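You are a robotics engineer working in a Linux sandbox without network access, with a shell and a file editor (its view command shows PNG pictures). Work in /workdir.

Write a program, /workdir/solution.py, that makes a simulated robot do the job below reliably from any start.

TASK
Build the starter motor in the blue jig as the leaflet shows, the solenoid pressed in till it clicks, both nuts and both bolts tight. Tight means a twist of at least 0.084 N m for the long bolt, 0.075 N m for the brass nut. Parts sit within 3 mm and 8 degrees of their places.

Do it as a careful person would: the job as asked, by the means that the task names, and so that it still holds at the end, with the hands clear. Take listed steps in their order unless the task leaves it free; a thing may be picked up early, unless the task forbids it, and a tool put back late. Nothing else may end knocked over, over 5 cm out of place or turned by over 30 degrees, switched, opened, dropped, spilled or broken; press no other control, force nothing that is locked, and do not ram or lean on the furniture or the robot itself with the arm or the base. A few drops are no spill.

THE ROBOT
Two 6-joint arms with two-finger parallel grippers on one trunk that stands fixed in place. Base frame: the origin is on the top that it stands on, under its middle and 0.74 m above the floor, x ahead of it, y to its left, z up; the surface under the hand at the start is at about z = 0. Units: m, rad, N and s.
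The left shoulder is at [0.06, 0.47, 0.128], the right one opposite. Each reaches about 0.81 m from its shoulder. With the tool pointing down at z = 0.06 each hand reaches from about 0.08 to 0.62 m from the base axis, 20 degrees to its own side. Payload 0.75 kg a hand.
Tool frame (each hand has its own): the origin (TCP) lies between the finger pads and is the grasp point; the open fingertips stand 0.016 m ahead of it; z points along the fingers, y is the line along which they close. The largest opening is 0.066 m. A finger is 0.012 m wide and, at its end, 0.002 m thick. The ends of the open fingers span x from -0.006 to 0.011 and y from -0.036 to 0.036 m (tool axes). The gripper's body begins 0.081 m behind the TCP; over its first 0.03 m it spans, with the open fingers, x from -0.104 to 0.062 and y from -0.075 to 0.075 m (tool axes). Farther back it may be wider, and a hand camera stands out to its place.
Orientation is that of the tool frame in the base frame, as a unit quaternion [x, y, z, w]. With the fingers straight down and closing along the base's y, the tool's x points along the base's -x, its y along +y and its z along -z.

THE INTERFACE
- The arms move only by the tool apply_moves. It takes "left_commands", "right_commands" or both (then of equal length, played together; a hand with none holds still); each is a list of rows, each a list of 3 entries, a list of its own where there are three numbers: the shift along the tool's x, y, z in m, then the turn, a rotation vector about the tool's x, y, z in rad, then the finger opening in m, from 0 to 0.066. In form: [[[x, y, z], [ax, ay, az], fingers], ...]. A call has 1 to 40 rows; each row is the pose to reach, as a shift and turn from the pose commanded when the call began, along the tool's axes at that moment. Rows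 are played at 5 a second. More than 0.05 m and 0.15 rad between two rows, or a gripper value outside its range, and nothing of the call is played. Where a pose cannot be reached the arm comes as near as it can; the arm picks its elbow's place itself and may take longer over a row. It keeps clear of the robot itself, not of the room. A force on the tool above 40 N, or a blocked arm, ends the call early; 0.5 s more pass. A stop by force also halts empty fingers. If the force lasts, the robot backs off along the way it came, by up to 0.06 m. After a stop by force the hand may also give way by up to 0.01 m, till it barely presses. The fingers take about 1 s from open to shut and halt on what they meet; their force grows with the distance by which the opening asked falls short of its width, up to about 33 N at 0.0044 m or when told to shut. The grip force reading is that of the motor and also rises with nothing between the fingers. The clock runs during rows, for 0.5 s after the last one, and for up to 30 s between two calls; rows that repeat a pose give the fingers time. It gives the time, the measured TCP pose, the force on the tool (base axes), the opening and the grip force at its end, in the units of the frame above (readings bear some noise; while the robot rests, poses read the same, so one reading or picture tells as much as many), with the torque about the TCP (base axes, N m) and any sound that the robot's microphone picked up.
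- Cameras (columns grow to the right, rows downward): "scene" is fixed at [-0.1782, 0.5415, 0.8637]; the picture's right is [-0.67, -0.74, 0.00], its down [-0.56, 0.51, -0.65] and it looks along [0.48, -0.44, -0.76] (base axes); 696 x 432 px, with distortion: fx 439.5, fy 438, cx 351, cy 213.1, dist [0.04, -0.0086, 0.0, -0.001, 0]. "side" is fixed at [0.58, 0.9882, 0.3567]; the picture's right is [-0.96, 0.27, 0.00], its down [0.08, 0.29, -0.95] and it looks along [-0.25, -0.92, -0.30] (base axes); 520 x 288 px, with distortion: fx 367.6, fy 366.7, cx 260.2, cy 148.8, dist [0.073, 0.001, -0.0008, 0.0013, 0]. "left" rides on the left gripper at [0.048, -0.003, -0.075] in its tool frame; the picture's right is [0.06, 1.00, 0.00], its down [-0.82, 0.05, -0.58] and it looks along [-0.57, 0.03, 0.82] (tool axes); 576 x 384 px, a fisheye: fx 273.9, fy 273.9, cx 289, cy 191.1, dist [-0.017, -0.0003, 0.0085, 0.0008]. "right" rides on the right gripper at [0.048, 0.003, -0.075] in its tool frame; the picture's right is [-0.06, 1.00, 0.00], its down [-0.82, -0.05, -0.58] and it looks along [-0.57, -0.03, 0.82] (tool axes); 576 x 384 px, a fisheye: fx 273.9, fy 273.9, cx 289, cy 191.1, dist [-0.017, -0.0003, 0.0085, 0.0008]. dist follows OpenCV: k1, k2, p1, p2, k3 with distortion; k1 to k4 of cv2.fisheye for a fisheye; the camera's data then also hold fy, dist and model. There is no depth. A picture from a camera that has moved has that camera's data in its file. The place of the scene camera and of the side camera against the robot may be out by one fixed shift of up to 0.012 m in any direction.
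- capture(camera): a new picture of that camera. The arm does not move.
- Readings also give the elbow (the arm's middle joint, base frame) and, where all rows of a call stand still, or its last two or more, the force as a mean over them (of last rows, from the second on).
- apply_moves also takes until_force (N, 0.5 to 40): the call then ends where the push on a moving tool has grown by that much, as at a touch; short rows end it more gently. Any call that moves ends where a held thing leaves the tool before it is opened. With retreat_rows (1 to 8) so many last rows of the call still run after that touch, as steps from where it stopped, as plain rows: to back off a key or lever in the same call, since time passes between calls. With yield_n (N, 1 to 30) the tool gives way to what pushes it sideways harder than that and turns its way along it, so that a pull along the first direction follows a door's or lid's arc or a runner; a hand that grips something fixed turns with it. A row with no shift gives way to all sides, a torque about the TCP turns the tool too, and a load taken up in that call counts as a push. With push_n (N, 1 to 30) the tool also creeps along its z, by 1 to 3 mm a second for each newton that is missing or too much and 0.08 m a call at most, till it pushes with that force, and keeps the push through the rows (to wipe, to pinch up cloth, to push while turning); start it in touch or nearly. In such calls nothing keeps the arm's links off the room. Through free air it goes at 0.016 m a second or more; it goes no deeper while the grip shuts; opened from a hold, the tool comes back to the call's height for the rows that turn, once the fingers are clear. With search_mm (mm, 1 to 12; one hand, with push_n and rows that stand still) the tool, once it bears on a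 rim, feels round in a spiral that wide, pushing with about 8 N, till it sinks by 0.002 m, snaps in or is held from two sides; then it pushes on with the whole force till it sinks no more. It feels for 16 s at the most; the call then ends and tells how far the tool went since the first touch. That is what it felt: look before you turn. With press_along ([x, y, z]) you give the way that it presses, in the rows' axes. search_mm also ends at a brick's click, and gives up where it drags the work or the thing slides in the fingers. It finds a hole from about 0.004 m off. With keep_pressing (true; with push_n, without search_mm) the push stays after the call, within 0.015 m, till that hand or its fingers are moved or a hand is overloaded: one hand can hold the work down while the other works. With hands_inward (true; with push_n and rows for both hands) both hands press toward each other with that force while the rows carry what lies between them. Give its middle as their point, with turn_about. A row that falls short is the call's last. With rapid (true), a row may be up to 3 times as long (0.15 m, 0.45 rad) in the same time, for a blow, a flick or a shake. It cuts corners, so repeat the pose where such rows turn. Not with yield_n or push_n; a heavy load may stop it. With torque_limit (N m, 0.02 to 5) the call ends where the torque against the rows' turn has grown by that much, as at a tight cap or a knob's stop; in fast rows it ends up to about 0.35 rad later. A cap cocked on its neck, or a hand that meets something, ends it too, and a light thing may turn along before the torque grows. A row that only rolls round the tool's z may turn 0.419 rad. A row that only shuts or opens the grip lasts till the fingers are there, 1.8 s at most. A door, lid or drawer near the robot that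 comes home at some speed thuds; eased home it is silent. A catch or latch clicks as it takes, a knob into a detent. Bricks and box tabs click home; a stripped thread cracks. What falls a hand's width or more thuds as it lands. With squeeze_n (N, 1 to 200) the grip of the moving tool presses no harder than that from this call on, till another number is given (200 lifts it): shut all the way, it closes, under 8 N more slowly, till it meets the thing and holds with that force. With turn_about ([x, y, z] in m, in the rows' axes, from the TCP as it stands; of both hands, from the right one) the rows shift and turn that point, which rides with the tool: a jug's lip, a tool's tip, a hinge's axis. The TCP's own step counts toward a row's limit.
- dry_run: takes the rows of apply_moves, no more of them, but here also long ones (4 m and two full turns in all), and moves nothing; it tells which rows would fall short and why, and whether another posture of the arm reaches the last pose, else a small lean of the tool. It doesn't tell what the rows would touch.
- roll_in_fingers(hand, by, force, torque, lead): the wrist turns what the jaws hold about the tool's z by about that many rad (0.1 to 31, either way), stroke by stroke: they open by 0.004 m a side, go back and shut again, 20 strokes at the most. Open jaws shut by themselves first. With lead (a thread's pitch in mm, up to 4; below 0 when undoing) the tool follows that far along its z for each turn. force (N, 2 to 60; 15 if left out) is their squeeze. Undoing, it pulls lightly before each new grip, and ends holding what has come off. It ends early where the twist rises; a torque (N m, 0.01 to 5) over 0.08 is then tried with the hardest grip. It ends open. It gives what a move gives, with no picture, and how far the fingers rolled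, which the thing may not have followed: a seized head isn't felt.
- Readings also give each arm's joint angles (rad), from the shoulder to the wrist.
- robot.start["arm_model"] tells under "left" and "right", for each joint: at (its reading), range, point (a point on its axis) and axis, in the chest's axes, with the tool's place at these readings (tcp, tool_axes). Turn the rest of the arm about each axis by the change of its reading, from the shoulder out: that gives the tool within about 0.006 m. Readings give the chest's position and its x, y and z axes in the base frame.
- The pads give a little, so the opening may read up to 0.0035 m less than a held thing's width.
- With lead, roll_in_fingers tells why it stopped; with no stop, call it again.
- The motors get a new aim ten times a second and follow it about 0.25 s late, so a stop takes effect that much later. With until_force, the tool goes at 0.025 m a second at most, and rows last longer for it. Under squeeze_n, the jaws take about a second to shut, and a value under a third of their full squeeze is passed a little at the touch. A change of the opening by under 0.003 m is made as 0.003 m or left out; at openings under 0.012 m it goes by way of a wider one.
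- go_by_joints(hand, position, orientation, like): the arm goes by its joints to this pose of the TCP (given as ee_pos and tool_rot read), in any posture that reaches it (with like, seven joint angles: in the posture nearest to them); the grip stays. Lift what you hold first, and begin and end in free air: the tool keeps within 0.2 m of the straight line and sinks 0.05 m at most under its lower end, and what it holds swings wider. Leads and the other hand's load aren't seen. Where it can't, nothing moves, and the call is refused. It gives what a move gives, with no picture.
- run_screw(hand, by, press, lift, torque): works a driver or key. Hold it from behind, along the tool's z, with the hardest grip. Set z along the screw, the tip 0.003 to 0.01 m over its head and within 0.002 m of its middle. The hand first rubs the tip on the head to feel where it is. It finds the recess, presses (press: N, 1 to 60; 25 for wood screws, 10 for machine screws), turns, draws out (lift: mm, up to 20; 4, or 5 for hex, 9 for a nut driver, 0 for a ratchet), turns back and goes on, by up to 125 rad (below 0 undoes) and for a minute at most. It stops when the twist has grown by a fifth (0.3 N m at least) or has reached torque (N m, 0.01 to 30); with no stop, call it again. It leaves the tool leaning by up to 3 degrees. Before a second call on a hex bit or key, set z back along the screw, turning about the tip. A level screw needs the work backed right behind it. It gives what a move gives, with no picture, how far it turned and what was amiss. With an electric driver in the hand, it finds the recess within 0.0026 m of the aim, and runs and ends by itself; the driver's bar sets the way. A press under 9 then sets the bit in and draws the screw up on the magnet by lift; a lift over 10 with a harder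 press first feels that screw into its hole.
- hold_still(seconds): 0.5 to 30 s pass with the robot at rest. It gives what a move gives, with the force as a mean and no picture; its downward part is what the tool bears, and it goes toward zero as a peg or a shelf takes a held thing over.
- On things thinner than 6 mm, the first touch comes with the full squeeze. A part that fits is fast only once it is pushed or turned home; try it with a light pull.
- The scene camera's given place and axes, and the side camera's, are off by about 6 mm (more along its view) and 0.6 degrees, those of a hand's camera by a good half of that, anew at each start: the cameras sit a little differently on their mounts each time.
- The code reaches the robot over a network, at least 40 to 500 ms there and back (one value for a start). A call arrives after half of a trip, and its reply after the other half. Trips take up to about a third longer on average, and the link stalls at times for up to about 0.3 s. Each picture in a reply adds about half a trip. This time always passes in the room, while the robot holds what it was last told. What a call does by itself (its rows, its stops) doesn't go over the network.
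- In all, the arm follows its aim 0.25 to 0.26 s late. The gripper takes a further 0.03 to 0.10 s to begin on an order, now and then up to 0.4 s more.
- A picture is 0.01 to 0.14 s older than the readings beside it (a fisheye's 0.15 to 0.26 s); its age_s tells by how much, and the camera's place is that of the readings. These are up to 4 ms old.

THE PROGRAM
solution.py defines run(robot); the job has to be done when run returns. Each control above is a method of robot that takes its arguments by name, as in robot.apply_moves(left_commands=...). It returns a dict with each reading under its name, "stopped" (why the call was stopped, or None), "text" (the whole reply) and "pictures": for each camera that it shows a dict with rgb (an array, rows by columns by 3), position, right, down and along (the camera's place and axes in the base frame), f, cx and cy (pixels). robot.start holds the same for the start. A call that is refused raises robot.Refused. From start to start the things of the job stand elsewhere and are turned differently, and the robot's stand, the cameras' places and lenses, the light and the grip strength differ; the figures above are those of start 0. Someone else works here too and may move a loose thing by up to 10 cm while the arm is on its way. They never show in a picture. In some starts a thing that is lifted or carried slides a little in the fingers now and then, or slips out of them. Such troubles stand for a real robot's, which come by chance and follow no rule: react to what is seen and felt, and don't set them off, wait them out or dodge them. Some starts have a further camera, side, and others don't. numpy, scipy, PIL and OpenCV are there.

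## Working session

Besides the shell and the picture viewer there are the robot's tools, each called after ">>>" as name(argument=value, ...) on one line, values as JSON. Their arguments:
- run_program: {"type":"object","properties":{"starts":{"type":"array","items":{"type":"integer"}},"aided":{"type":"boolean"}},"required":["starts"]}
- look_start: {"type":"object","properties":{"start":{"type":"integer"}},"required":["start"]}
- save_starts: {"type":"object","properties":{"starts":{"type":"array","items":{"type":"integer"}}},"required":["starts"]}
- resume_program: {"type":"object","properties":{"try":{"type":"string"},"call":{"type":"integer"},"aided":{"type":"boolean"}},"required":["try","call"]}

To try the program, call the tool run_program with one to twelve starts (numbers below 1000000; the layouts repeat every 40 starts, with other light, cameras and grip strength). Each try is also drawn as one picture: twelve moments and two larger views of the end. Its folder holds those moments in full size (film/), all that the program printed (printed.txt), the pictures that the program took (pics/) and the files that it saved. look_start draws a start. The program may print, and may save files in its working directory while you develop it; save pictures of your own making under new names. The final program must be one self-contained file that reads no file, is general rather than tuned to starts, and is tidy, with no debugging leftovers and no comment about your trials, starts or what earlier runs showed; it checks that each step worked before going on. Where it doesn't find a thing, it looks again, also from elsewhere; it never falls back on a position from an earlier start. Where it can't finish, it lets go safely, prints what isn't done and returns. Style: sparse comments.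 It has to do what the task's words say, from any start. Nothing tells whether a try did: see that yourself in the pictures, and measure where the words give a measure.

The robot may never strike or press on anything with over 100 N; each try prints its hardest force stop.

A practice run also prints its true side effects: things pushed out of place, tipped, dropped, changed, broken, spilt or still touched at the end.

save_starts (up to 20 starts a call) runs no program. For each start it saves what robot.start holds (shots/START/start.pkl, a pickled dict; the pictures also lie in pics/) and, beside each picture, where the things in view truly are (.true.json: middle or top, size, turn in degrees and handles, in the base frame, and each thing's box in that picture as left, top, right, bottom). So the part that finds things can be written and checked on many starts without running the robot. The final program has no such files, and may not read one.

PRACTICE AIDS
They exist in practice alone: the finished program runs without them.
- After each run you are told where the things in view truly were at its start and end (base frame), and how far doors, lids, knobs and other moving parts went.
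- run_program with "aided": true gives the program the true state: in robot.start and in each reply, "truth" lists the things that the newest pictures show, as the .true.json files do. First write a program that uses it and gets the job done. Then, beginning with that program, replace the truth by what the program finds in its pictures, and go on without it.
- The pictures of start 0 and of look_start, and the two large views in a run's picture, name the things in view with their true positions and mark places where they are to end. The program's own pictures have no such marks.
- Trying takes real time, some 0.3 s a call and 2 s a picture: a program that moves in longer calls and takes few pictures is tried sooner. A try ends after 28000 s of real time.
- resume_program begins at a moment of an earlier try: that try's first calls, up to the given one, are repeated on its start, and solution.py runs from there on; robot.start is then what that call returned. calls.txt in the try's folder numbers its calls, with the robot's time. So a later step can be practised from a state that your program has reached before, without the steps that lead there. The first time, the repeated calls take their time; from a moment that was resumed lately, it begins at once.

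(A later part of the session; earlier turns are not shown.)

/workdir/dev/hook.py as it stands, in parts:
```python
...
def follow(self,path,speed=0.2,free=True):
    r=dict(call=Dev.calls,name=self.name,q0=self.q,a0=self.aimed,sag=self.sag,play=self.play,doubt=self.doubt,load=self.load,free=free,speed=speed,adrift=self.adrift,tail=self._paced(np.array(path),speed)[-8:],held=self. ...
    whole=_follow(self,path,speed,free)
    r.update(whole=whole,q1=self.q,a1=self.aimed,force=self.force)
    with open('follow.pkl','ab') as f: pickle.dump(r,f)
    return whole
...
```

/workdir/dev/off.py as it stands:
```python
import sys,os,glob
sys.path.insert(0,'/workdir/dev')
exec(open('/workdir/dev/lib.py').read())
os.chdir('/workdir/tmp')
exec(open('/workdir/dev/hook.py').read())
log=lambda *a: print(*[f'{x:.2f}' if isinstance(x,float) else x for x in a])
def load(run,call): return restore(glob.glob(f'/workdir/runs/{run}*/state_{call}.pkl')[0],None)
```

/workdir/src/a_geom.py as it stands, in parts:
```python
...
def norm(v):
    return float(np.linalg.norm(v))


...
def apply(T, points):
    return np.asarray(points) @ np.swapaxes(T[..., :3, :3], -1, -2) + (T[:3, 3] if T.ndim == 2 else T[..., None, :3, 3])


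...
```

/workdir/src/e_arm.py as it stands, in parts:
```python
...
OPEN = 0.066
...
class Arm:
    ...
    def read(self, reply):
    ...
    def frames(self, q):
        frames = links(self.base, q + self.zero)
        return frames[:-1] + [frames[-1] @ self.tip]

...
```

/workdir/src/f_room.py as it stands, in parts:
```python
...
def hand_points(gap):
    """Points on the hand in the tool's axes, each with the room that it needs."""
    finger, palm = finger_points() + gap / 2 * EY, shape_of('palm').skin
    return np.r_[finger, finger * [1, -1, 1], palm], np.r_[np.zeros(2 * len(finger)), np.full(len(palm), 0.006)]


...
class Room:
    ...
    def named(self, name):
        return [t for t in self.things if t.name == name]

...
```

```bash
cd /workdir; python3 dev/ov.py 056_start129 3 0.5 - 194 198 200 212; cp tmp/o.png tmp/o1.png; ls runs/056_start146/ov | sed -n 1,200p | grep "^02[345]" | tr '\n' ' '; python3 dev/ov.py 056_start146 3 0.5 - 239 242 251 255; cp tmp/o.png tmp/o2.png; cat dev/ov.py
```

```text
none 194
0235_47.jpg 0235_48.jpg 0239_49.jpg 0239_50.jpg 0242_51.jpg 0255_52.jpg 0255_53.jpg none 251
import sys,glob,cv2,numpy as np
# usage: ov.py run cols scale crop(x0,y0,x1,y1 or -) prefixes...
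run,cols,sc,crop=sys.argv[1],int(sys.argv[2]),float(sys.argv[3]),sys.argv[4]
d=sorted(glob.glob(f'/workdir/runs/{run}*'))[0]; fs=sorted(glob.glob(d+'/ov/*.jpg'),key=lambda f:int(f.split('_')[-1].split('.')[0])); ims=[]
for p in sys.argv[5:]:
    c=[f for f in fs if int(f.split('/')[-1][:4])==int(p)]
    if not c: print('none',p); continue
    im=cv2.imread(c[-1])
    for k in range(0,im.shape[1],1152):
        x=im[:,k:k+1152]
        if crop!='-': a=list(map(int,crop.split(','))); x=x[a[1]:a[3],a[0]:a[2]]
        x=cv2.resize(x,None,fx=sc,fy=sc,interpolation=cv2.INTER_AREA if sc<1 else cv2.INTER_CUBIC); cv2.putText(x,p,(3,14),0,0.5,(0,255,255),1); ims.append(x)
h=max(i.shape[0] for i in ims); w=max(i.shape[1] for i in ims); out=np.zeros((-(-len(ims)//cols)*h,cols*w,3),np.uint8)
for k,i in enumerate(ims): out[k//cols*h:k//cols*h+i.shape[0],k%cols*w:k%cols*w+i.shape[1]]=i
cv2.imwrite('/workdir/tmp/o.png',out)
```

View /workdir/tmp/o1.png

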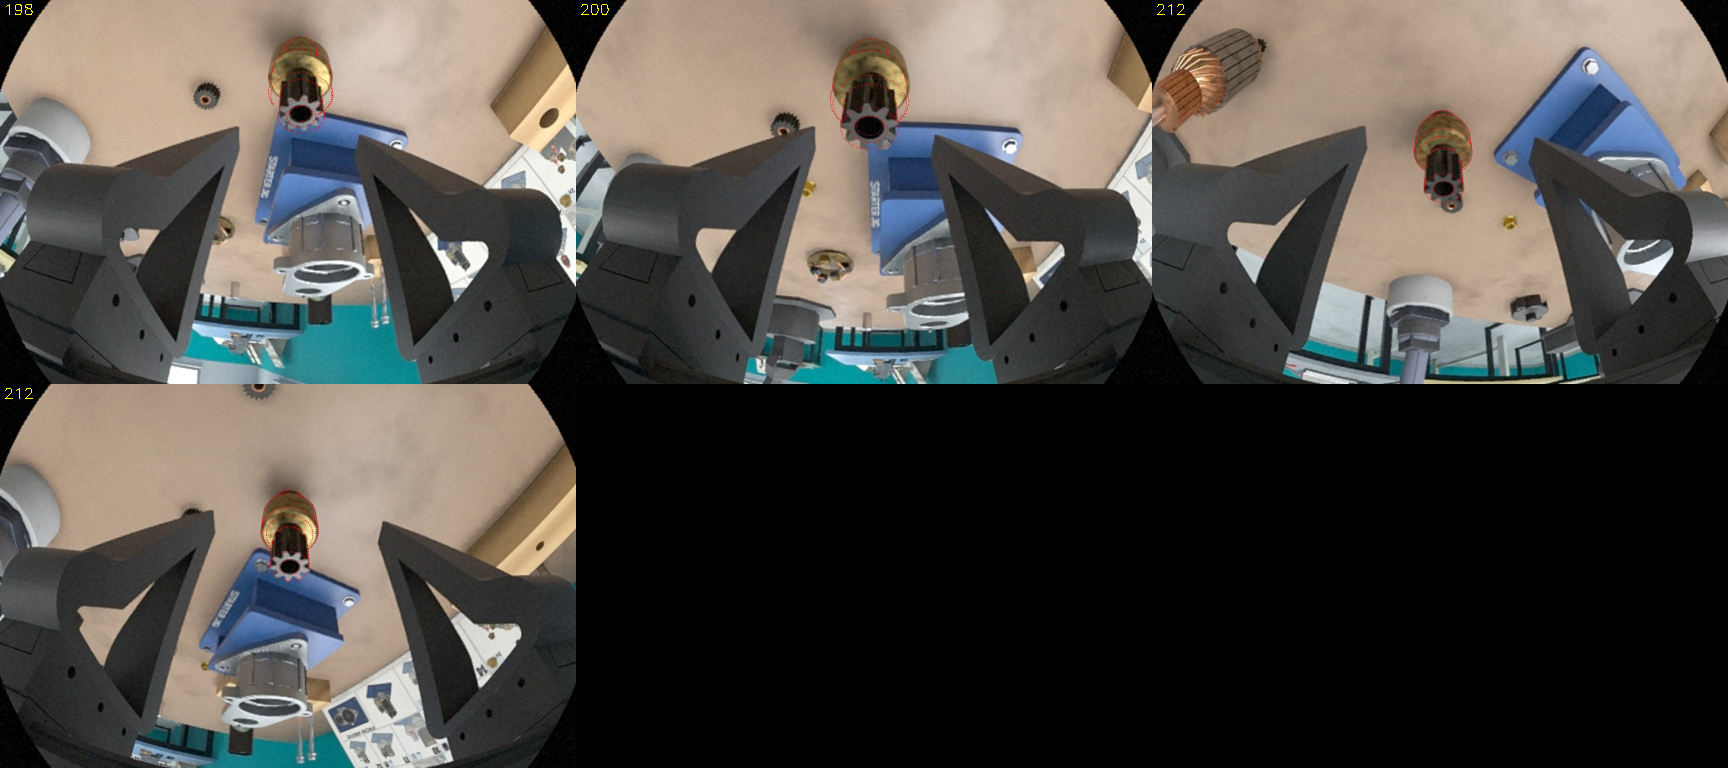

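View /workdir/tmp/o2.png

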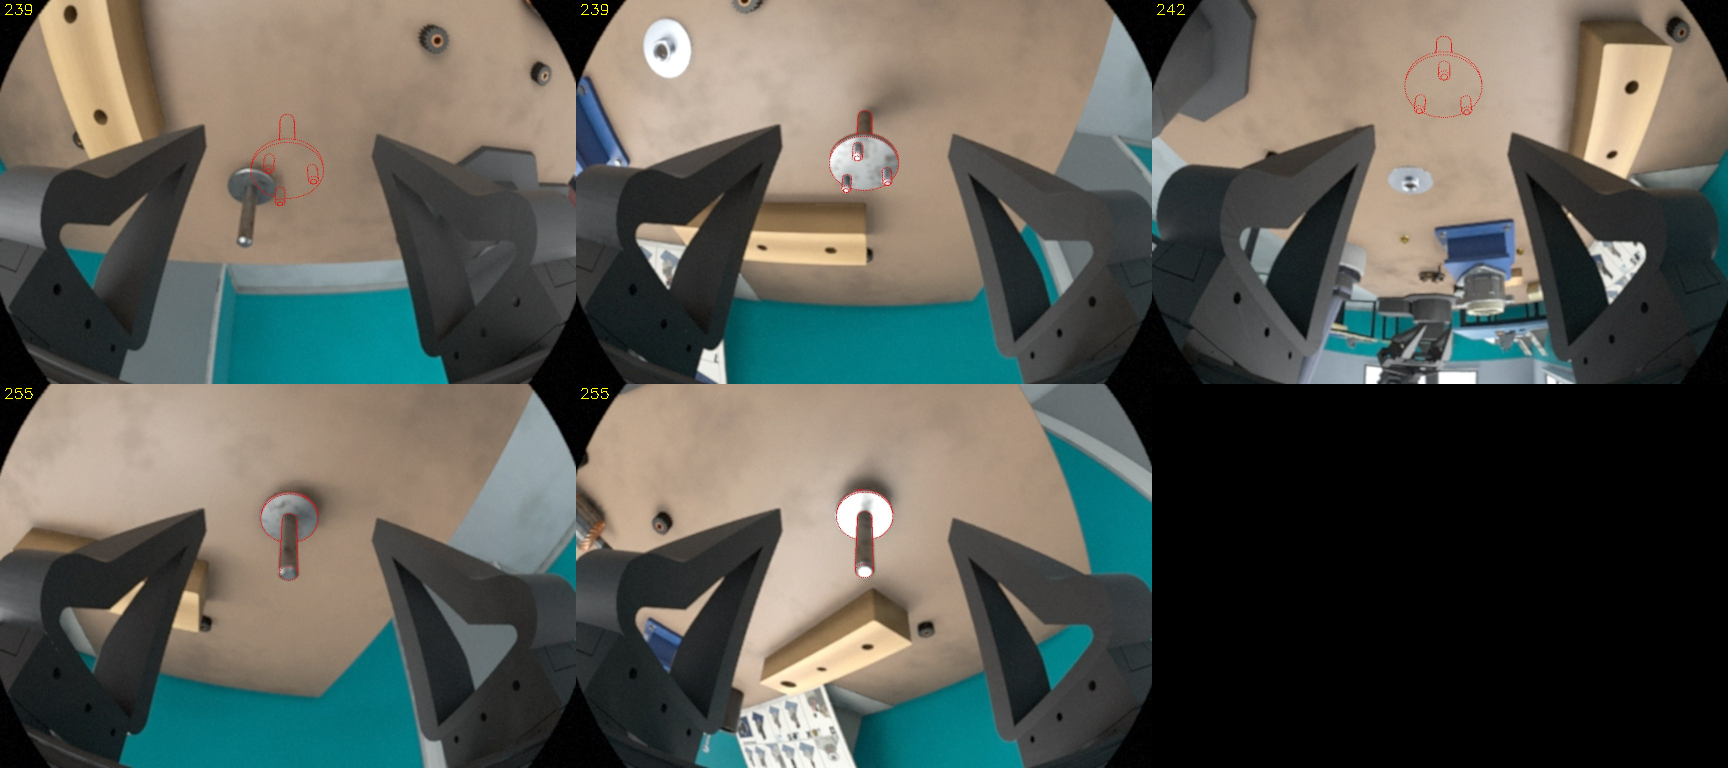

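```bash
cd /workdir; for f in runs/05[0-6]*/log.txt runs/04*/log.txt; do grep -H -A6 "TROUBLE the .* slipped" $f | grep "slipped\|found" | sed 's/runs.//; s/.log.txt//' | cut -c1-150; done; ls runs/056_start146/pics | sed -n 1,400p | grep "^23[5-9]\|^24[0-2]" | grep png; cat src/c_models.py
```

```text
052_start40:[1528 2321s] TROUBLE the nut slipped out of the fingers
052_start40:[1966 2890s] TROUBLE the nut slipped out of the fingers
052_start40:[2162 3180s] TROUBLE the nut slipped out of the fingers
052_start40:[2245 3312s] TROUBLE the bolt slipped out of the fingers
052_start50:[1183 1747s] TROUBLE the cover slipped out of the fingers
052_start50-[1192 1760s] found cover 32.58 [6.2 2.3] [ 195.7 -191.7   19.9] 0.42
052_start50:[1206 1789s] TROUBLE the cover slipped out of the fingers
052_start50-[1216 1802s] found cover 33.41 [6.2 2.4] [ 206.5 -195.5   18.6] 1.50
052_start51:[455 657s] TROUBLE the planet slipped out of the fingers
052_start51:[876 1246s] TROUBLE the bearing slipped out of the fingers
052_start63:[108 210s] TROUBLE the nose slipped out of the fingers
052_start63-[117 221s] found nose 46.05 [6.1 2.5] [340.2 285.4  34.2] 28.21
052_start63:[1584 2112s] TROUBLE the bearing slipped out of the fingers
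052_start63-[1594 2126s] found bearing 27.38 [6.3 2.6] [154.5 178.7   6.9] 1.25
052_start63:[2618 3420s] TROUBLE the bearing slipped out of the fingers
052_start63-[2628 3433s] found bearing 27.61 [6.3 2.6] [152.9 180.    7.1] 1.06
053_start120:[271 486s] TROUBLE the carrier slipped out of the fingers
053_start120-[281 501s] found carrier 16.66 [6.5 1.7] [433.2  63.   32.7] 30.68
053_start81:[377 633s] TROUBLE the planet slipped out of the fingers
053_start81:[470 788s] TROUBLE the planet slipped out of the fingers
053_start81:[593 976s] TROUBLE the planet slipped out of the fingers
053_start86:[1087 1618s] TROUBLE the bolt slipped out of the fingers
056_start129:[182 322s] TROUBLE the pinion slipped out of the fingers
056_start129-[194 346s] found pinion 4.71 [5.3 0.8] [258.7 101.9  33.4] 3.19
056_start129-[208 381s] found pinion 4.20 [6.1 1.2] [260.1 102.1  39.8] 179.66
056_start144:[602 876s] TROUBLE the armature slipped out of the fingers
056_start144-[611 885s] found armature 7.49 [5.4 1.1] [220.2 318.5  59.4] 0.67
056_start158:[512 752s] TROUBLE the planet slipped out of the fingers
056_start158:[560 857s] TROUBLE the planet slipped out of the fingers
056_start158-[570 874s] found planet 0.48 [3.8 0.5] [ 375.3 -122.2    9.1] 88.78
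056_start158-[580 896s] found planet 2.70 [6.8 0.8] [ 374.3 -114.5   10. ] 92.97
056_start158-[584 903s] TROUBLE no grasp was found for the planet
041_start10:[949 1240s] TROUBLE the nut slipped out of the fingers
041_start10:[963 1261s] TROUBLE the nut slipped out of the fingers
041_start10:[979 1281s] TROUBLE the nut slipped out of the fingers
041_start10:[996 1303s] TROUBLE the nut slipped out of the fingers
041_start10:[1011 1322s] TROUBLE the nut slipped out of the fingers
041_start10:[1027 1342s] TROUBLE the nut slipped out of the fingers
041_start10:[1045 1367s] TROUBLE the nut slipped out of the fingers
236_left.png
238_left.png

PINS = [polar(51.8, 180), polar(51.8, -54.4)]
EARS = [(0, 42), (0, -42)]
SIDE_BORE = (63.9, 0)
STUDS = [(2, 15.9), (2, -15.9)]
PLANET_PINS = [polar(15.2, a) for a in (90, 210, 330)]
EYE = (63.9 + 2, 15.9)


def finger(side):
    """One finger in the tool's axes, with the inner face of its tip at y = 0."""
    def piece(*corners):
        faces = [(x, 0.098 * (16 - z), 0.9 + 24.9 * (16 - max(z, -35)) / 50, z) for x, z in corners]
        return Convex(DARK, [(x, side * y, z) for x, inner, outer, z in faces for y in (inner, outer)])

    knee, back = (17.5, -37), (-22.3, -37)
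    return Shape([piece((-3.1, 16), (7.6, 16), knee, back),
                  piece(knee, (25, -44), (26, -49), (23, -53), (-25.5, -53), back),
                  piece((19, -53), (19, -81), (-19, -81), (-19, -53))], 1.2, 1)


def make_fingerp():
    return finger(1)


def make_fingerm():
    return finger(-1)


def make_jig():
    return Shape([
        block(BLUE, -94.8, 105, -65.9, 60, 0, 7.8, rounded=7.9),
        block(BLUE, -65.5, 59.9, -49.4, -40.1, 7.8, 46.3), block(BLUE, -65.5, 59.9, 34.4, 43.7, 7.8, 46.3),
        block(BLUE, -69.7, 63.9, -55.9, 48.1, 46.3, 53.7, rounded=6), tube(CUT, 28.3, 46.3, 53.7),
        *[Turned(STEEL, [(0, 53.7), (4, 53.7), (4, 59.6), (2.4, 62.4), (0, 62.4)], at) for at in PINS],
        *[tube(STEEL, 6.8, 7.8, 9, at=(x, y)) for x in (-83, 93.2) for y in (-54.1, 48.1)]], 3, 1.5)


def make_nose():
    return Shape([
        tube(STEEL, 24.7, 0, 12), plate(STEEL, [(0, 0, 39.9), *[(x, y, 11.2) for x, y in PINS]], 12, 19.3),
        tube(STEEL, 35.1, 19.3, 56.2), plate(STEEL, [(0, 0, 36.8), (*SIDE_BORE, 29)], 56.2, 66.5),
        *[plate(STEEL, [(x, y, 7.8), (x, y * 0.75, 10.9)], 56.2, 66.5) for x, y in EARS],
        tube(STEEL, 23.6, 40.1, 56.2, at=SIDE_BORE), tube(STEEL, 1.8, 66.5, 70.8, at=(84.9, 0)),
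        Turned(CUT, [(0, 0), (16.7, 0), (16.7, 31.5), (22, 31.5), (26.8, 29.8), (26.8, 53.5), (30.5, 53.5),
                     (30.5, 66.5), (0, 66.5)]),
        tube(CUT, 15.2, 57.6, 66.5, at=SIDE_BORE), tube(CUT, 11.8, 41.2, 57.6, at=SIDE_BORE),
        *[tube(CUT, 4.9, 12, 19.3, at=at) for at in PINS], *[tube(CUT, 3.5, 56.2, 66.5, at=at) for at in EARS]])


def make_pinion():
    return Shape([
        tube(DARK, 11.3, 0, 24.8), tube(DARK, 7.8, 24.8, 32.1),
        Turned(OLIVE, [(0, 32.1), (15.8, 32.1), (19.6, 35.2), (19.6, 55.8), (18.1, 58.3), (0, 58.3)]),
        tube(STEEL, 12.9, 58.3, 76),
        Turned(CUT, [(0, 0), (5.9, 0), (5.9, 73.5), (8, 76), (0, 76)])], 1.5, 0.7)


def make_ring():
    return Shape([
        tube(CREAM, 30, 0, 25), tube(CUT, 27.4, 22, 25), tube(CUT, 24.2, 4.2, 22),
        tube(CUT, 6.5, 0, 4.2)], 1.5, 0.7)


def make_carrier():
    return Shape([
        tube(STEEL, 5.5, 0, 61), tube(STEEL, 21.9, 61, 64.7),
        *[Turned(STEEL, [(0, 64.7), (2.9, 64.7), (2.9, 75.3), (2.9 - 1.2, 75.3 + 1.3), (0, 75.3 + 1.3)], at)
          for at in PLANET_PINS]], 1.2, 0.6)


def make_planet():
    return Shape([tube(DARK, 9.7, 0, 12), Turned(COPPER, [(2.4, 0), (5, 0), (5, 12.4), (2.4, 12.4)]),
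                  tube(CUT, 2.4, 0, 13)], 1, 0.5, rough=0.4)


def make_bearing():
    return Shape([tube(WHITE, 26.9, 0, 2), tube(WHITE, 10.5, 2, 10.5),
                  Turned(CUT, [(0, 0), (6.8, 0), (6.8, 7.5), (8.1, 10.5), (0, 10.5)])], 1.5, 0.5)


def make_armature():
    return Shape([
        tube(DARK, 5.4, 0, 12.5), tube(STEEL, 5.6, 12.5, 24.5),
        Turned(COPPER, [(0, 24.5), (14.8, 24.5), (19.1, 27.6), (22.1, 33.4), (0, 33.4)]), tube(DARK, 22.2, 33.4, 71.9),
        Turned(COPPER, [(0, 71.9), (20.1, 71.9), (20.6, 79), (13.9, 87.6), (13.9, 107.2), (0, 107.2)]),
        Turned(STEEL, [(0, 107.2), (3.9, 107.2), (3.9, 119), (4.1, 120), (0, 120)])], 1.5, 0.7)


def make_barrel():
    return Shape([tube(DARK, 32.6, 0, 90, 30.1), tube(DARK, 30.1, 22.9, 68.1, 23.4)], 2, 0.8)


def make_plunger():
    return Shape([Turned(STEEL, [(0, 0), (10.9 - 1.5, 0), (10.9, 1.5), (10.9, 42.5), (10.9 - 1.5, 44), (0, 44)])], 1.2, 0.6)


def make_solenoid():
    return Shape([
        tube(STEEL, 14.4, 0, 6.3, 11.5),
        Turned(GOLD, [(0, 6.3), (26.4 - 1, 6.3), (26.4, 6.3 + 1), (26.4, 62.6), (24.8, 64.8), (0, 64.8)]),
        Turned(DARK, [(0, 64.8), (24.8, 64.8), (24.8, 74.1), (23.4, 75.8), (0, 75.8)]),
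        *[tube(DARK, 7.7, 75.8, 79.4, at=at) for at in STUDS],
        *[Turned(COPPER, [(0, 79.4), (3.9, 79.4), (3.9, 96), (2.7, 97.7), (0, 97.7)], at) for at in STUDS],
        block(BRASS, 12.8, 12.8 + 1, -3, 3, 75.8, 84.7), tube(CUT, 2.3, 6.3, 11, at=(21.1, 0))], 1.5, 0.7,
        paint=prism(WHITE, [polar(r, a) for r in (24, 40) for a in (-135, -45)], 41, 61.5))


def make_brushes():
    holders = ((OLIVE, 45), (DARK, 135), (OLIVE, 225), (DARK, 315))
    pigtail = [(21.8, -0.5, 11.9), (21.6, 9.3, 14.8), (13.8, 21.6, 3.7)]
    return Shape([
        tube(OLIVE, 32.8, 0, 2.8, 15.2), tube(DARK, 29.6, -4.2, 0, 26),
        *[block(stuff, 16.8, 27.8, -5.8, 5.8, 2.8, 11.9, degrees=angle) for stuff, angle in holders],
        *[piece for _, angle in holders[:3] for piece in wire(COPPER, 1.3, *apply(rz(angle * DEG), pigtail))],
        block(DARK, 25.3, 39.2, -5.4, 5.4, 4.8, 12.3, degrees=6.7),
        *wire(DARK, 2.6, (39, 5, 9), (44.3, 5.9, 5.8), (47.2, 8, -8.4), (54, 11.7, -12.2)),
        tube(COPPER, 8.5, -15.4, -15.4 + 1.2, 5.3, at=EYE)], 1.5, 0.6)


def make_cover():
    notch = (-30, 55.9)
    return Shape([
        tube(DARK, 35.4, 0, 22.9, 33.3), prism(CUT, [(0, 0), *[polar(60, a) for a in notch]], 0, 22.9),
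        *[block(DARK, 33.3, 35.4, 0, side, 0, 22.9, degrees=a) for a, side in zip(notch, (-0.8, 0.8))],
        Turned(DARK, [(0, 22.9), (35.4, 22.9), (35.4, 23.2), (10.1, 25.6), (10.1, 37.5), (0, 37.5)]),
        *[tube(DARK, 7.4, 5.3, 24.5, 4.2, at) for at in EARS]], 1.5, 0.7)


def make_nut():
    return Shape([Turned(BRASS, [(0, 0), (8.4, 0), (8.4, 0.2), (6, 2.5), (0, 2.6)]), hexagon(BRASS, 12.5, 1, 9.1), tube(CUT, 4.1, 0, 9.1)], 0.8, 0.4, rough=0.25)


def make_bolt():
    return Shape([tube(STEEL, 2.5, 0, 125.4), tube(STEEL, 6.7, 125.4, 125.4 + 1.5), hexagon(STEEL, 10.4, 125.4 + 1.5, 134)], 1, 0.5)


def make_palm():
    return Shape([block(DARK, -24, 24, -78, 78, -112, -80), block(DARK, -30, 30, -32, 32, -260, -112),
                  block(DARK, 24, 64, -14, 14, -100, -66), block(DARK, -106, -30, -42, 42, -150, -104)], 12, 4)


def make_rack():
    return Shape([block(WOOD, -30, 30, -115, 115, 0, 42),
                  *[tube(CUT, r, 4, 42, at=(0, y)) for y, r in ((-78, 13), (0, 7), (78, 7))]], 4, 2)


def make_pad():
    return Shape([block(WOOD, -37.7, 37.7, -37.7, 37.7, 0, 23)], 3, 2)


def make_stand():
    return Shape([block(WOOD, -45, 45, -28, 28, 0, 42),
                  *[tube(CUT, 3.5, 4, 42, at=(x, 0)) for x in (-22, 22)]], 3, 1.5)


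def make_leaflet():
    return Shape([Convex(WHITE, [(x, y, z) for x, z in ((0, 0), (150, 265), (151, 265), (151, 0)) for y in (-213, 213)])], 12, 8)


@functools.cache
def shape_of(name):
    return globals()['make_' + name]()
```

```bash
cd /workdir; python3 -c "
import cv2,numpy as np
d='runs/056_start146/pics/'
cv2.imwrite('tmp/o.png',np.hstack([cv2.imread(d+f) for f in ('236_left.png','238_left.png')]))"; sed -n 230,245p runs/056_start146/calls.txt | cut -c1-160; cat src/k_find.py
```

```text
230 354.1 s apply_moves
231 354.9 s apply_moves
232 355.8 s apply_moves
233 357.6 s apply_moves
234 357.6 s capture
235 357.7 s capture
236 361.6 s apply_moves
237 361.7 s capture
238 365.1 s apply_moves
239 365.1 s capture
240 376.6 s apply_moves
241 382.8 s apply_moves
242 382.8 s capture
243 385.1 s apply_moves
244 387.0 s apply_moves
245 388.0 s apply_moves


# ---------------------------------------------------------------- telling parts from the bench

TONES = np.array([[0.3, 0.5, 0.2], [1, 0, -1], [-0.5, 1, -0.5]], 'f4')
# Swatches of each stuff: log brightness, red over blue and greenness, all against the bench's.
SWATCHES = {
    DARK: [(-0.5, -0.29, 0), (-0.9, -0.3, 0), (-1.6, -0.25, 0), (-0.65, 0.01, 0), (-1.3, 0.03, 0.01)],
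    STEEL: [(0.5, -0.35, 0.01), (0.1, -0.35, 0.01), (-0.5, -0.3, 0.02), (-0.4, 0, -0.01)],
    BRASS: [(0.2, 0.2, 0.14), (0, 0.45, 0.24), (-0.3, 0.73, 0.32)],
    COPPER: [(0.1, 0.35, -0.01), (-0.3, 0.4, -0.02), (-0.7, 0.6, -0.03)],
    CREAM: [(0.35, -0.21, 0.06), (0.05, -0.15, 0.07)],
    BLUE: [(-0.1, -0.7, -0.04), (-0.3, -1.1, -0.03), (-0.8, -1, 0)],
    WOOD: [(0.3, 0.16, 0.06), (0.2, 0.1, 0.08), (-0.45, 0.36, 0.07)],
    GOLD: [(0.6, -0.21, 0.05), (0.3, -0.08, 0.11), (-0.1, -0.04, 0.11), (-0.5, 0.22, 0.1)],
    OLIVE: [(-0.1, 0.35, 0.16), (-0.5, 0.35, 0.15), (-0.8, 0.46, 0.17)],
    WHITE: [(0.5, -0.38, 0), (0.25, -0.42, -0.01)]}
SHADES = np.array([0.08, 0.04, 0.0125], 'f4')
CELL = 0.005


def bell(x, spread):
    return np.exp(-0.5 * ((x / np.float32(spread)) ** 2).sum(-1)) / np.float32(np.prod(spread))


@functools.cache
def likelihoods():
    """For every step of colour, its log likelihood on the bare bench and on each stuff."""
    tones = ((np.indices((64, 64, 64)).reshape(3, -1).T - 40) * SHADES + (0, 0.32, 0.1)).astype('f4')
    bench = sum(bell(tones - (-0.15 * n, 0.02 * n, 0), np.multiply((0.07, 0.03, 0.01), 1 + 0.2 * n)) * 0.2 ** n for n in range(5))
    stuffs = [np.mean([bell(tones - swatch, (0.24, 0.07, 0.02) + np.abs(swatch) * (0.05, 0.2, 0.2)) for swatch in swatches], 0)
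              for swatches in SWATCHES.values()]
    return np.log(np.array([bench, *stuffs], 'f4').T + 12)


class Patchwork:
    """A view at half size: its colours, where its rays meet the bench, and the bench's own colour there."""

    def __init__(self, room, view):
        picture, self.view = view.picture, view
        self.tones = cv2.transform(np.log(cv2.resize(picture.rgb, None, fx=0.5, fy=0.5, interpolation=cv2.INTER_AREA) + np.float32(6)), TONES)
        pixels = np.moveaxis(np.mgrid[0.5:picture.size[1]:2, 0.5:picture.size[0]:2][::-1], 0, -1)
        camera, other = Sight.product(view.camera), room.other(view.arm)
        self.eye, self.rays = camera[:3, 3], (picture.rays(pixels) @ camera[:3, :3].T).astype('f4')
        reach = self.eye[2] / np.maximum(-self.rays[..., 2], 0.2)
        self.ground = self.eye + reach[..., None] * self.rays
        self.open = picture.shows(pixels) & (self.rays[..., 2] < -0.2)
        for *centre, radius in np.r_[room.posts * (1, 1, 1, 1.09), room.balls(other, other.q), room.balls(view.arm, view.q)[:len(UPPER_ARM) + 3]]:
            along = self.rays @ (centre - self.eye)
            depth = np.sqrt(np.maximum(along ** 2 - norm(centre - self.eye) ** 2 + radius ** 2, 0))
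            self.open &= (depth == 0) | (along < 0) | (along - depth > reach)
        self.open &= ~self.under(room.named('leaflet')[0])
        inner = self.open & (np.abs(self.ground - room.named('jig')[0].middle) < (0.35, 0.55, 1)).all(-1)
        self.usual = np.median(self.tones[inner if inner.any() else self.open], 0)
        self.bench = np.broadcast_to(self.usual, self.tones.shape)
        for spread in ((0.5, 0.12, 0.04), (0.25, 0.08, 0.03), (0.15, 0.06, 0.02), (0.12, 0.05, 0.02)):
            weight = (self.open * bell(self.tones - self.bench, spread) * np.prod(spread))[..., None]
            sums = np.concatenate([weight * (self.tones - self.usual), weight], -1).astype('f4')
            sums = cv2.resize(cv2.GaussianBlur(cv2.resize(sums, None, fx=0.25, fy=0.25, interpolation=cv2.INTER_AREA), (0, 0), 3.5), None, fx=4, fy=4)
            self.bench = self.usual + sums[..., :3] / (sums[..., 3:] + 0.003)

    def under(self, thing):
        """The pixels that a known thing covers, with a rim."""
        ray, covered = thing.middle - self.eye, np.zeros(self.open.shape, np.uint8)
        k = self.open & (self.rays @ unit(ray) > np.sqrt(max(0, 1 - (thing.shape.radius / norm(ray)) ** 2)))
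        back = inv(thing.T)
        covered[k] = thing.shape.hides(apply(back, self.ground[k]), apply(back, self.eye))
        return cv2.dilate(covered, np.ones((5, 5))) > 0

    def evidence(self, things):
        """For each pixel, its weight and the weighted evidence for each stuff, beyond what the known things explain."""
        steps = np.clip((self.tones - self.bench - (0, 0.32, 0.1)) / SHADES + 40.5, 0, 63).astype(int)
        odds = likelihoods()[steps @ (4096, 64, 1)]
        known, covered = odds[..., 0].copy(), np.zeros(self.open.shape, bool)
        for thing in things:
            k = self.under(thing)
            known[k], covered[k] = np.maximum(known[k], odds[k][:, np.unique(thing.shape.skin_stuff)].max(1)), True
        odds = np.clip(odds - known[..., None], np.where(covered, 0, -3)[..., None].astype('f4'), 3)
        odds[..., 0] = 1
        return odds * (self.open * np.where(covered, 0.4, 1).astype('f4'))[..., None]


class Template:
    """A shape at rest, as points that show from above, each with its stuff."""

    def __init__(self, name, rest, yaws, doubt):
        self.name, self.rest, self.doubt = name, rest, doubt
        self.turns = spin(2, np.arange(yaws) * 2 * np.pi / yaws)
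        shape, weights = shape_of(name), 0
        for way in unit([EZ, *(np.r_[polar(0.6, a), 1] for a in range(0, 360, 60))]) @ rest[:3, :3]:
            seen = ~shape.hides(shape.skin + 1.5 * shape.cell * shape.skin_normals, shape.centre + 0.3 * way)
            weights = weights + seen * np.maximum(shape.skin_normals @ way, 0)
        k = np.searchsorted(np.cumsum(weights), (np.arange(100) + 0.5) / 100 * weights.sum())
        self.points, self.stuffs = apply(rest, shape.skin[k] - 0.001 * shape.skin_normals[k]), shape.skin_stuff[k]
        self.size = len(thinned(apply(rest, shape.skin) * (1, 1, 0), 0.004)) ** 0.5


@functools.cache
def templates(name):
    """The ways in which a thing may lie."""
    shape = shape_of(name)
    turns = {'nose': 36, 'brushes': 16, 'cover': 16, 'rack': 48, 'pad': 24, 'stand': 24}.get(name, 1)
    found = [Template(name, shape.resting(EZ), turns, 0)] * (name != 'bolt')
    if name in PARTS:
        for up in (EX, -EZ, -EX, EY, -EY)[:1 if name == 'bolt' else 5 if PARTS[name].keyed else 2]:
            rest = shape.resting(up)
            if all(rest[2, :3] @ other.rest[2, :3] < 0.9 for other in found):
                found.append(Template(name, rest, *((turns, 0.5) if lean_of(rest) > 2.9 else (24, 0.3 if shape.rough else 0.15))))
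    return found


class Volume:
    """The evidence for each stuff in every cell of the space over the bench."""

    def __init__(self, room, views):
        self.origin, size = np.array([-0.08, -0.75, 0]), (170, 300)
        self.things = [t for t in room.things if not (t.lost or t.covered or t.name == 'leaflet')]
        self.cells = np.zeros((*size, 28, 11), 'f4')
        for view in views:
            patchwork = Patchwork(room, view)
            evidence, back = patchwork.evidence(self.things), inv(Sight.product(view.camera))
            middle = np.clip((np.median(patchwork.ground[patchwork.open], 0) - self.origin)[:2] // CELL, 0, size).astype(int)
            part = tuple(slice(max(m - 65, 0), min(m + 65, n)) for m, n in zip(middle, size))
            ground = apply(back, np.moveaxis(np.mgrid[(*part, slice(1))], 0, -1)[:, :, 0] * CELL + self.origin)
            for level in range(self.cells.shape[2]):
                points = (ground + level * CELL * back[:3, 2]).astype('f4')
                pixels = (view.picture.pixels(points) / 2 - 0.25).astype('f4')
                weight = np.minimum(0.09 / (points * points).sum(-1, keepdims=True), 1) ** 1.5
                self.cells[(*part, level)] += weight * cv2.remap(evidence, pixels, None, cv2.INTER_LINEAR)
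        for row in self.cells:
            row /= row[..., :1] + 0.3
        best = self.cells[..., 1:].max(-1)
        patches, _ = ndimage.label(ndimage.binary_opening(best[..., 0] < -1.5, iterations=2))
        bare = np.isin(patches, np.flatnonzero(np.bincount(patches.ravel()) > 400)[1:])
        if not bare.any():
            raise Trouble("the bench isn't in view")
        bench = cv2.fillConvexPoly(np.zeros(size, np.uint8), cv2.convexHull(np.argwhere(bare)[:, ::-1]), 1)
        sites = np.argwhere(ndimage.binary_erosion(bench, iterations=2) & ndimage.binary_dilation(best.max(-1) > 0.3))
        self.sites = np.c_[sites * CELL + self.origin[:2], np.zeros(len(sites))]
        self.sites = self.sites[(np.linalg.norm(self.sites[:, None] - room.posts[:, :3], axis=-1) > room.posts[:, 3]).all(1)]
        for thing in self.things:
            for _ in range(15 * (thing.name in ('jig', 'rack', 'pad'))):
                solid = thing.shape.distance(apply(inv(thing.T), self.sites + 0.002 * EZ), 0.001) < 0
                self.sites[solid, 2] += 0.004

    def mean(self, template, T):
        """The mean evidence for the template's thing at this pose."""
        cells = (apply(T @ inv(template.rest), template.points) - self.origin) / CELL
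        return ndimage.map_coordinates(self.cells, [*cells.T, template.stuffs], order=1, mode='nearest').mean()

    def search(self, template):
        """The mean evidence for the template at each site, and the best turn there."""
        strides, flat = np.array(self.cells.strides[:3]) // self.cells.itemsize, self.cells.ravel()
        starts = np.round((self.sites - self.origin) / CELL).astype(int) @ strides
        offsets = np.round(apply(template.turns, template.points) / CELL).astype(int) @ strides + template.stuffs
        scores = np.array([sum(flat.take(starts + offset, mode='clip') for offset in row) / len(row) for row in offsets])
        return scores.max(0), scores.argmax(0)


def best_views(views, thing, count):
    """The views that show most of a thing."""
    def worth(view):
        points = apply(inv(Sight.product(view.camera)) @ thing.T, thing.shape.skin[:60])
        return view.picture.shows(view.picture.pixels(points)).mean() ** 2 / norm(points.mean(0)) ** 2

    return [view for view in sorted(views, key=worth, reverse=True)[:count] if worth(view) > 0.5]


def settle(room, views, thing, place=0.004, twirl=0.15, lean=0.03):
    """Fits a thing that is roughly placed to the edges in the views; gives its sights."""
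    guess = Guess(thing.T, (place, place, 0.0015 + 0.02 * lean), (lean, lean, twirl), thing.shape.middle)
    sights = sights_of(room, best_views(views, thing, 4), [thing], {thing: [guess]})
    nudges = [Guess(s.view.tool.T, 0.001, 0.002) for s in sights]
    for s, nudge in zip(sights, nudges):
        s.camera, s.rough = [nudge, s.view.arm.mount], 0.0
    for _ in range(1 if lean < 0.1 else 3):
        hunt(sights, guess, 1600)
    fit(sights, [guess, *nudges], (2, 1.5, 1, 0.7))
    thing.T = guess.T
    return sights


def credit(sights):
    """The agreement, less where other things hide most of what should be seen."""
    whole = sum(len(outline(s.picture, s.shape, s.relative())) for s in sights)
    return agreement(sights) * min(1, 2.5 * sum(len(s.k) for s in sights) / (whole + 1))


def touches(room, thing, gap):
    skin = apply(thing.T, thing.shape.skin[:300])
    return any(t.shape.distance(apply(inv(t.T), skin), gap).min() < gap for t in room.things
               if t is not thing and not t.lost and norm(t.middle - thing.middle) < t.shape.radius + thing.shape.radius + gap)


def stand_up(room, thing):
    """Puts a thing that stands free and nearly upright on the bench exactly so."""
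    if lean_of(thing.T) < 0.2 and thing.T[2, 3] < 0.0025 and not touches(room, thing, 0.002):
        level = pose(axes=upright(thing.T)[:3, :3])
        thing.T = shift(*(thing.middle - apply(level, thing.shape.middle))[:2]) @ level


def clashes(thing, other):
    """Whether two things would have to reach into each other."""
    if norm(thing.middle - other.middle) > thing.shape.radius + other.shape.radius:
        return False
    small, large = sorted((thing, other), key=lambda t: t.shape.radius)
    points = apply(small.T, small.shape.skin[:300])
    away = large.shape.distance(apply(inv(large.T), points), 0.02)
    if large.name not in PARTS:
        return (away < (0.015 if large.name == 'leaflet' else -0.003)).mean() > 0.25
    rim = ConvexHull(apply(large.T, large.shape.skin)[:, :2]).equations
    return (away < 0.002).mean() > 0.2 or ((points[:, :2] @ rim[:, :2].T + rim[:, 2]).max(1) < 0).mean() > 0.5


def identify(room, views, missing, shunned):
    """Finds as many of the missing things as the views show, the surest first; gives those found."""
    volume, found = Volume(room, views), []
    kinds = [template for name in sorted({t.name for t in missing}) for template in templates(name)]
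    means, turns = (np.array(table) for table in zip(*map(volume.search, kinds)))
    worth = np.array([kind.size * (1 - kind.doubt) for kind in kinds])
    hopes, checked = (means + 0.3) * (means > 0) * worth[:, None], []
    for spot in shunned:
        hopes[:, np.linalg.norm((volume.sites - spot)[:, :2], axis=1) < 0.02] = 0
    for _ in range(400):
        wanted = {t.name: t for t in missing if t not in found}
        hopes[[kind.name not in wanted for kind in kinds]] = 0
        checked = [c for c in checked if c[1].name in wanted and not any(clashes(c[1], t) for t in found[-1:])]
        score, best = max(checked, key=lambda c: c[0], default=(0, None))
        if score > hopes.max(initial=0):
            thing = wanted[best.name]
            thing.T, thing.lost, thing.examined = best.T, False, False
            found.append(thing)
            log('found', thing.name, score, best.note, thing.middle / MM, lean_of(thing.T) / DEG)
            checked = [c for c in checked if c[1] is not best]
            hopes[:, cKDTree(apply(thing.T, thing.shape.skin)[:, :2]).query(volume.sites[:, :2])[0] < 0.004 * (thing.name in PARTS)] = 0
            continue
        if not hopes.any():
            break
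        k, site = np.unravel_index(hopes.argmax(), hopes.shape)
        kind, place = kinds[k], volume.sites[site]
        thing = Thing(kind.name, pose(place) @ kind.turns[turns[k, site]] @ kind.rest)
        hopes[k, np.linalg.norm(volume.sites - place, axis=1) < 0.5 * thing.shape.radius + 0.008] = 0
        if not any(clashes(thing, t) for t in room.things if not t.lost):
            edges, mean = credit(settle(room, views, thing)), volume.mean(kind, thing.T)
            if kind.name in PARTS and edges < 0.5 < mean and touches(room, thing, 0.006):
                leaning = Thing(kind.name, thing.T)
                if (better := credit(settle(room, views, leaning, 0.005, 0.2, 0.2))) > edges + 0.08:
                    thing, edges, mean = leaning, better, volume.mean(kind, leaning.T)
            thing.note = np.array([edges * 10, mean])
            Dev.tried.append((thing.name, thing.T, edges, mean, kind.size))
            if edges > 0.36 and mean > 0.1:
                checked.append((mean * worth[k] * min(1, (edges - 0.25) / 0.45), thing))
    return found


def adjust(room, views):
    """Fits the loose things and the views' hands together."""
    things = [t for t in room.things if not (t.lost or t.seated) and t.name not in ('jig', 'leaflet')]
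    guesses = {t: [Guess(t.T, (0.004, 0.004, 0.0005), (0.02, 0.02, 0.05), t.shape.middle)] for t in things}
    built = [t for t in room.things if t.name == 'jig' or t.seated and not t.covered]
    sights = sights_of(room, views, [*built, *things], guesses)
    fit(sights, [*(chain[0] for chain in guesses.values()), *(view.tool for view in views)], (2.5, 2, 1.5, 1, 0.7))
    for thing in things:
        thing.T = guesses[thing][0].T
        stand_up(room, thing)


def find_bolts(room, views, missing):
    """Looks for the missing bolts in the holes of their stand."""
    for stand, x in itertools.product(room.named('stand'), (-0.022, 0.022)):
        bolt, lost = Thing('bolt', stand.T @ shift(x, 0, 0.004)), [t for t in missing if t.name == 'bolt' and t.lost]
        taken = any(norm(t.middle - bolt.middle) < 0.02 for t in room.named('bolt') if not t.lost)
        if lost and not stand.lost and not taken and (edges := agreement(settle(room, views, bolt, 0.002, 0.4))) > 0.36:
            lost[0].T, lost[0].lost = bolt.T, False
            log('bolt', edges, tw(inv(stand.T) @ bolt.T))


TURNED = ('carrier', 'solenoid', 'cover')
TIERS = (['rack', 'pad', 'stand', 'nose'],
         ['barrel', 'solenoid', 'cover', 'brushes', 'ring', 'bearing', 'armature', 'pinion', 'carrier'],
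         ['plunger', 'planet', 'nut', 'bolt'])


def recognise(room, views, shunned=()):
    """Looks for all that is lost in these views, the large things first."""
    for tier in TIERS:
        find_bolts(room, views, [t for t in room.things if t.name in tier])
        missing = [t for t in room.things if t.lost and t.name in tier]
        if missing and identify(room, views, missing, shunned):
            adjust(room, views)


def find_turn(room, views, thing):
    """Tries a thing that looks much the same all round at every turn about its own axis."""
    start, trials = thing.T, []
    for angle in np.arange(8 if thing.name == 'carrier' else 24) * 15 * DEG:
        thing.T = start @ rz(angle)
        trials.append((support(settle(room, views, thing, 0.001, 0.12, 0.02 if lean_of(start) < 0.5 else 0.09)), thing.T))
    thing.T = max(trials, key=lambda trial: trial[0])[1]
    log('turn', thing.name, (np.array([t[0] for t in trials]) * 1000).astype(int))
```

View /workdir/tmp/o.png

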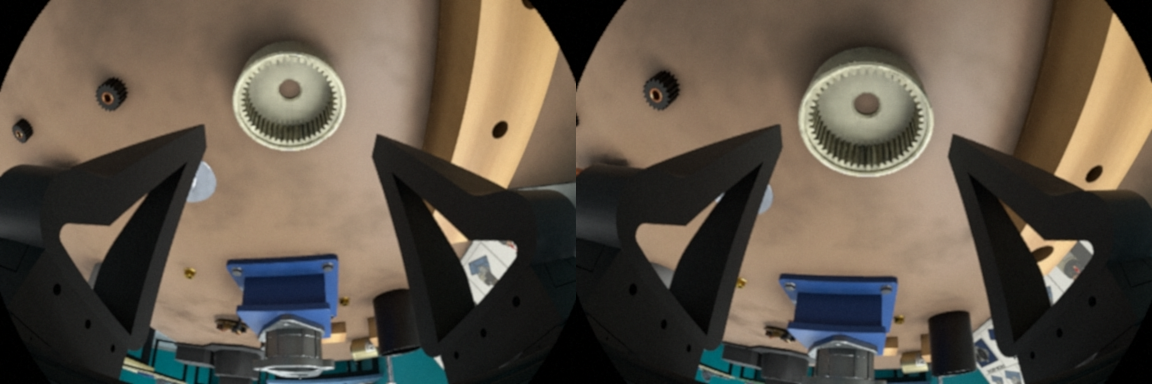

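```bash
cd /workdir; python3 -c "
import cv2,numpy as np
im=cv2.imread('runs/056_start146/ov/0239_49.jpg'); cv2.imwrite('tmp/o.png',cv2.resize(im,None,fx=.5,fy=.5,interpolation=cv2.INTER_AREA))"; cat > tmp/q.py <<'EOF'
exec(open('/workdir/dev/off.py').read())
job=load('056_start146',235); room=job.room
f=open('/workdir/runs/056_start146/follow.pkl','rb'); R=[]
while True:
    try: R.append(pickle.load(f))
    except EOFError: break
c=room.named('carrier')[0]; print(c.middle)
for r in R:
    if 234<=r['call']<=241:
        arm=room.arms[r['name']=='right']; q=np.linspace(r['q0'],r['q1'],30)
        P=apply(arm.frames(q)[-1],hand_points(OPEN)[0])
        print(r['call'],r['name'],r['q0'],r['q1'],np.linalg.norm(P-c.middle,axis=-1).min()*1000,P[...,2].min()*1000)
EOF
python3 tmp/q.py
```

```text
[0.3 0.4 0. ]
235 left [-1.1  0.5  0.9 -0.1  1.5  0.6] [-0.6 -0.5  2.4  0.1  1.1 -0.6] 91.12999451430692 109.90492726042096
237 left [-0.6 -0.5  2.4  0.1  1.1 -0.6] [-0.7 -0.1  2.1  0.1  1.3 -2.2] 85.87695998689497 103.40706563991353
240 left [-0.7 -0.1  2.1  0.1  1.3 -2.2] [-0.1 -0.3  2.2 -0.4  1.3  1.9] 69.11337798632934 102.0140109502381
```

View /workdir/tmp/o.png

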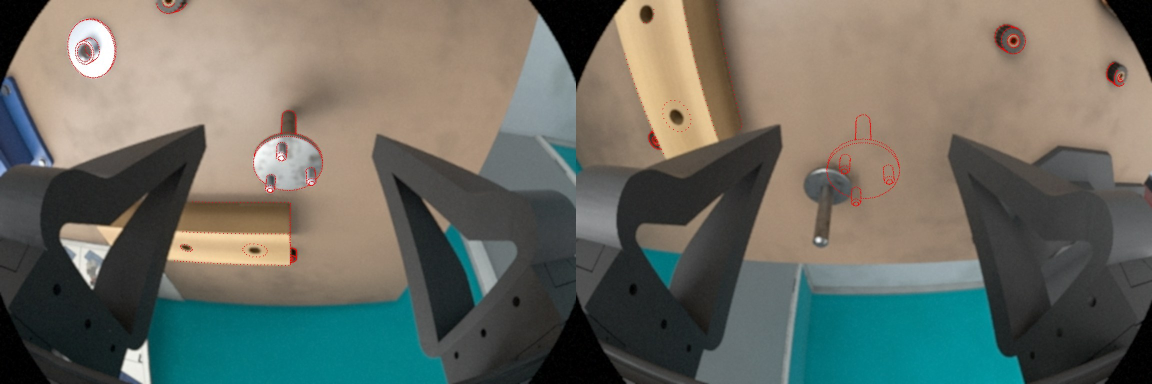

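```bash
cd /workdir; cat dev/t8.py; grep -n "def resting" -A22 src/b_solid.py; python3 dev/ov.py 056_start147 2 0.5 - 138; grep "leaflet\|found" runs/056_start147/log.txt | head -24 | cut -c1-120
```

```text
exec(open('/workdir/dev/s0.py').read())
ALL=['rack','pad','stand','nose','pinion','ring','carrier','planet','planet','planet','bearing','armature','barrel','plunger','solenoid','brushes','cover','nut','nut','bolt','bolt']
L=[]
log=lambda *a:L.append(a)
import resource
for s in [int(a) for a in sys.argv[1:]]:
    room,views,tr=data(s); t0=time.time(); L.clear(); Dev.tried=[]
    missing=[Thing(n,np.eye(4)) for n in ALL]
    for t in missing: t.lost=True
    room.things+=missing
    recognise(room,views); room.learn(views); G=twist(room.errors[36:])
    err={}
    for t in missing:
        c=[(norm(apply(G,x['centre'])-t.middle),x['tilt']) for x in tr if NAMES[x['name']]==t.name]
        if c and not t.lost: err[t]=min(c)
    print(s,round(time.time()-t0),len(Dev.tried),'lost',[t.name for t in missing if t.lost],'wrong',[(t.name,round(e[0]/MM),e[1],round(lean_of(t.T)/DEG)) for t,e in err.items() if e[0]>0.007 or abs(e[1]-lean_of(t.T)/DEG)>6],'med',round(np.median([e[0] for e in err.values()])/MM,1),resource.getrusage(0).ru_maxrss//1000)
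    print('   ',*[f'{a[1][:3]} {a[3][0]:.0f}/{a[3][1]:.1f}' if a[0]=='found' else f'bolt {a[1]:.2f}' for a in L if a[0] in ('found','bolt')],flush=True)
    pickle.dump(([(t.name,t.T) for t in room.things if not t.lost],[w.tool.T for w in views],Dev.tried),open(f'/workdir/tmp/res{s}.pkl','wb'))
173:    def resting(self, up):
174-        """The pose, over the origin, in which it comes to rest if set down with this side up."""
175-        rng, arms = np.random.default_rng(0), self.centre - self.points
176-        for size in [0.002] * 2 + [0.02] * 90 + [0.004] * 8:
177-            ups = unit(np.r_[[up], up + rng.normal(0, size, (12, 3))])
178-            heights = (arms @ ups.T).max(0)
179-            heights[0] -= 0.002 * size
180-            up = ups[heights.argmin()]
181-        return shift(z=heights.min()) @ between(up, EZ) @ pose(-self.centre)
182-
183-    def distance(self, points, most):
184-        """How far points in the shape's frame are from it, up to most; below zero inside."""
185-        cells = np.clip(((points - self.origin) / self.cell + 0.5).astype(int), 0, np.array(self.grid.shape) - 1)
186-        away = np.minimum(self.surface.query(points, distance_upper_bound=most + self.cell)[0], most + self.cell)
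187-        return np.where(self.grid[tuple(cells.T)] > 0, -away, away) - 0.5 * self.cell
188-
189-    def hides(self, points, eye):
190-        """Which of the points this shape hides from the eye; all in the shape's frame."""
191-        start = ((points - self.origin) / self.cell + 0.5).astype('f4')
192-        way = unit(eye - points).astype('f4') + np.float32(1e-9)
193-        size = np.array(self.grid.shape, 'f4')
194-        t0, t1 = (0.01 - start) / way, (size - 0.01 - start) / way
195-        enter = np.maximum(np.minimum(t0, t1).max(1), 0)
[16 18s] leaflet [215.3 -13.8  -0.1  -0.    0.1  -0.7] 0.84
[90 165s] found rack 64.59 [6.3 2.7] [466.7 234.6  18.1] 4.24
[90 165s] found pad 53.26 [7.1 2.7] [ 359.8 -229.3   11.5] 0.56
[90 165s] found nose 53.15 [6.  2.7] [352.3 185.   32.1] 0.18
[90 165s] found stand 46.31 [7.1 2.6] [ 468.  -274.1   21.5] 0.34
[90 165s] found cover 28.35 [6.1 2.1] [ 448.1 -536.3   19.4] 1.44
[90 165s] found bearing 27.61 [6.1 2.7] [219.7 182.2   6.1] 0.70
[90 165s] found solenoid 25.36 [6.2 2.1] [ 232.7 -475.1   26.4] 90.66
[90 165s] found ring 20.62 [5.  2.6] [365.1 351.7  12.1] 0.74
[90 165s] found barrel 16.64 [6.1 1.6] [ 633.4 -331.1   46.5] 0.77
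[90 165s] found brushes 14.03 [5.2 1.5] [ 250.8 -298.7   12.4] 7.28
[90 165s] found armature 11.45 [5.6 1.5] [245.  324.8  56.7] 0.56
[90 165s] found carrier 9.08 [4.  2.6] [196.6  66.   37.3] 0.44
[90 165s] found pinion 7.74 [4.6 1.6] [559.8 282.8  15.9] 88.87
[90 165s] found planet 8.16 [7.  1.4] [301.8 441.7   6.5] 2.44
[90 165s] found planet 7.57 [7.2 1.3] [207.9 -29.7   7.5] 0.99
[90 165s] found nut 7.36 [6.5 1.7] [ 373.4 -163.4    6.3] 1.07
[90 165s] found plunger 6.16 [5.8 1.5] [ 393.2 -395.2   21.3] 0.41
[90 165s] found nut 6.13 [6.3 1.5] [ 459.4 -137.7    5.8] 0.65
[90 165s] found planet 5.59 [6.1 1.2] [502.5 430.2   6.4] 1.77
[138 268s] TROUBLE no grasp was found for the pinion
[146 311s] found pinion 8.87 [4.7 1.7] [559.5 283.   18.2] 89.80
[150 318s] TROUBLE no grasp was found for the pinion
[157 358s] found pinion 8.30 [4.5 1.7] [559.6 283.1  18.4] 89.31
```

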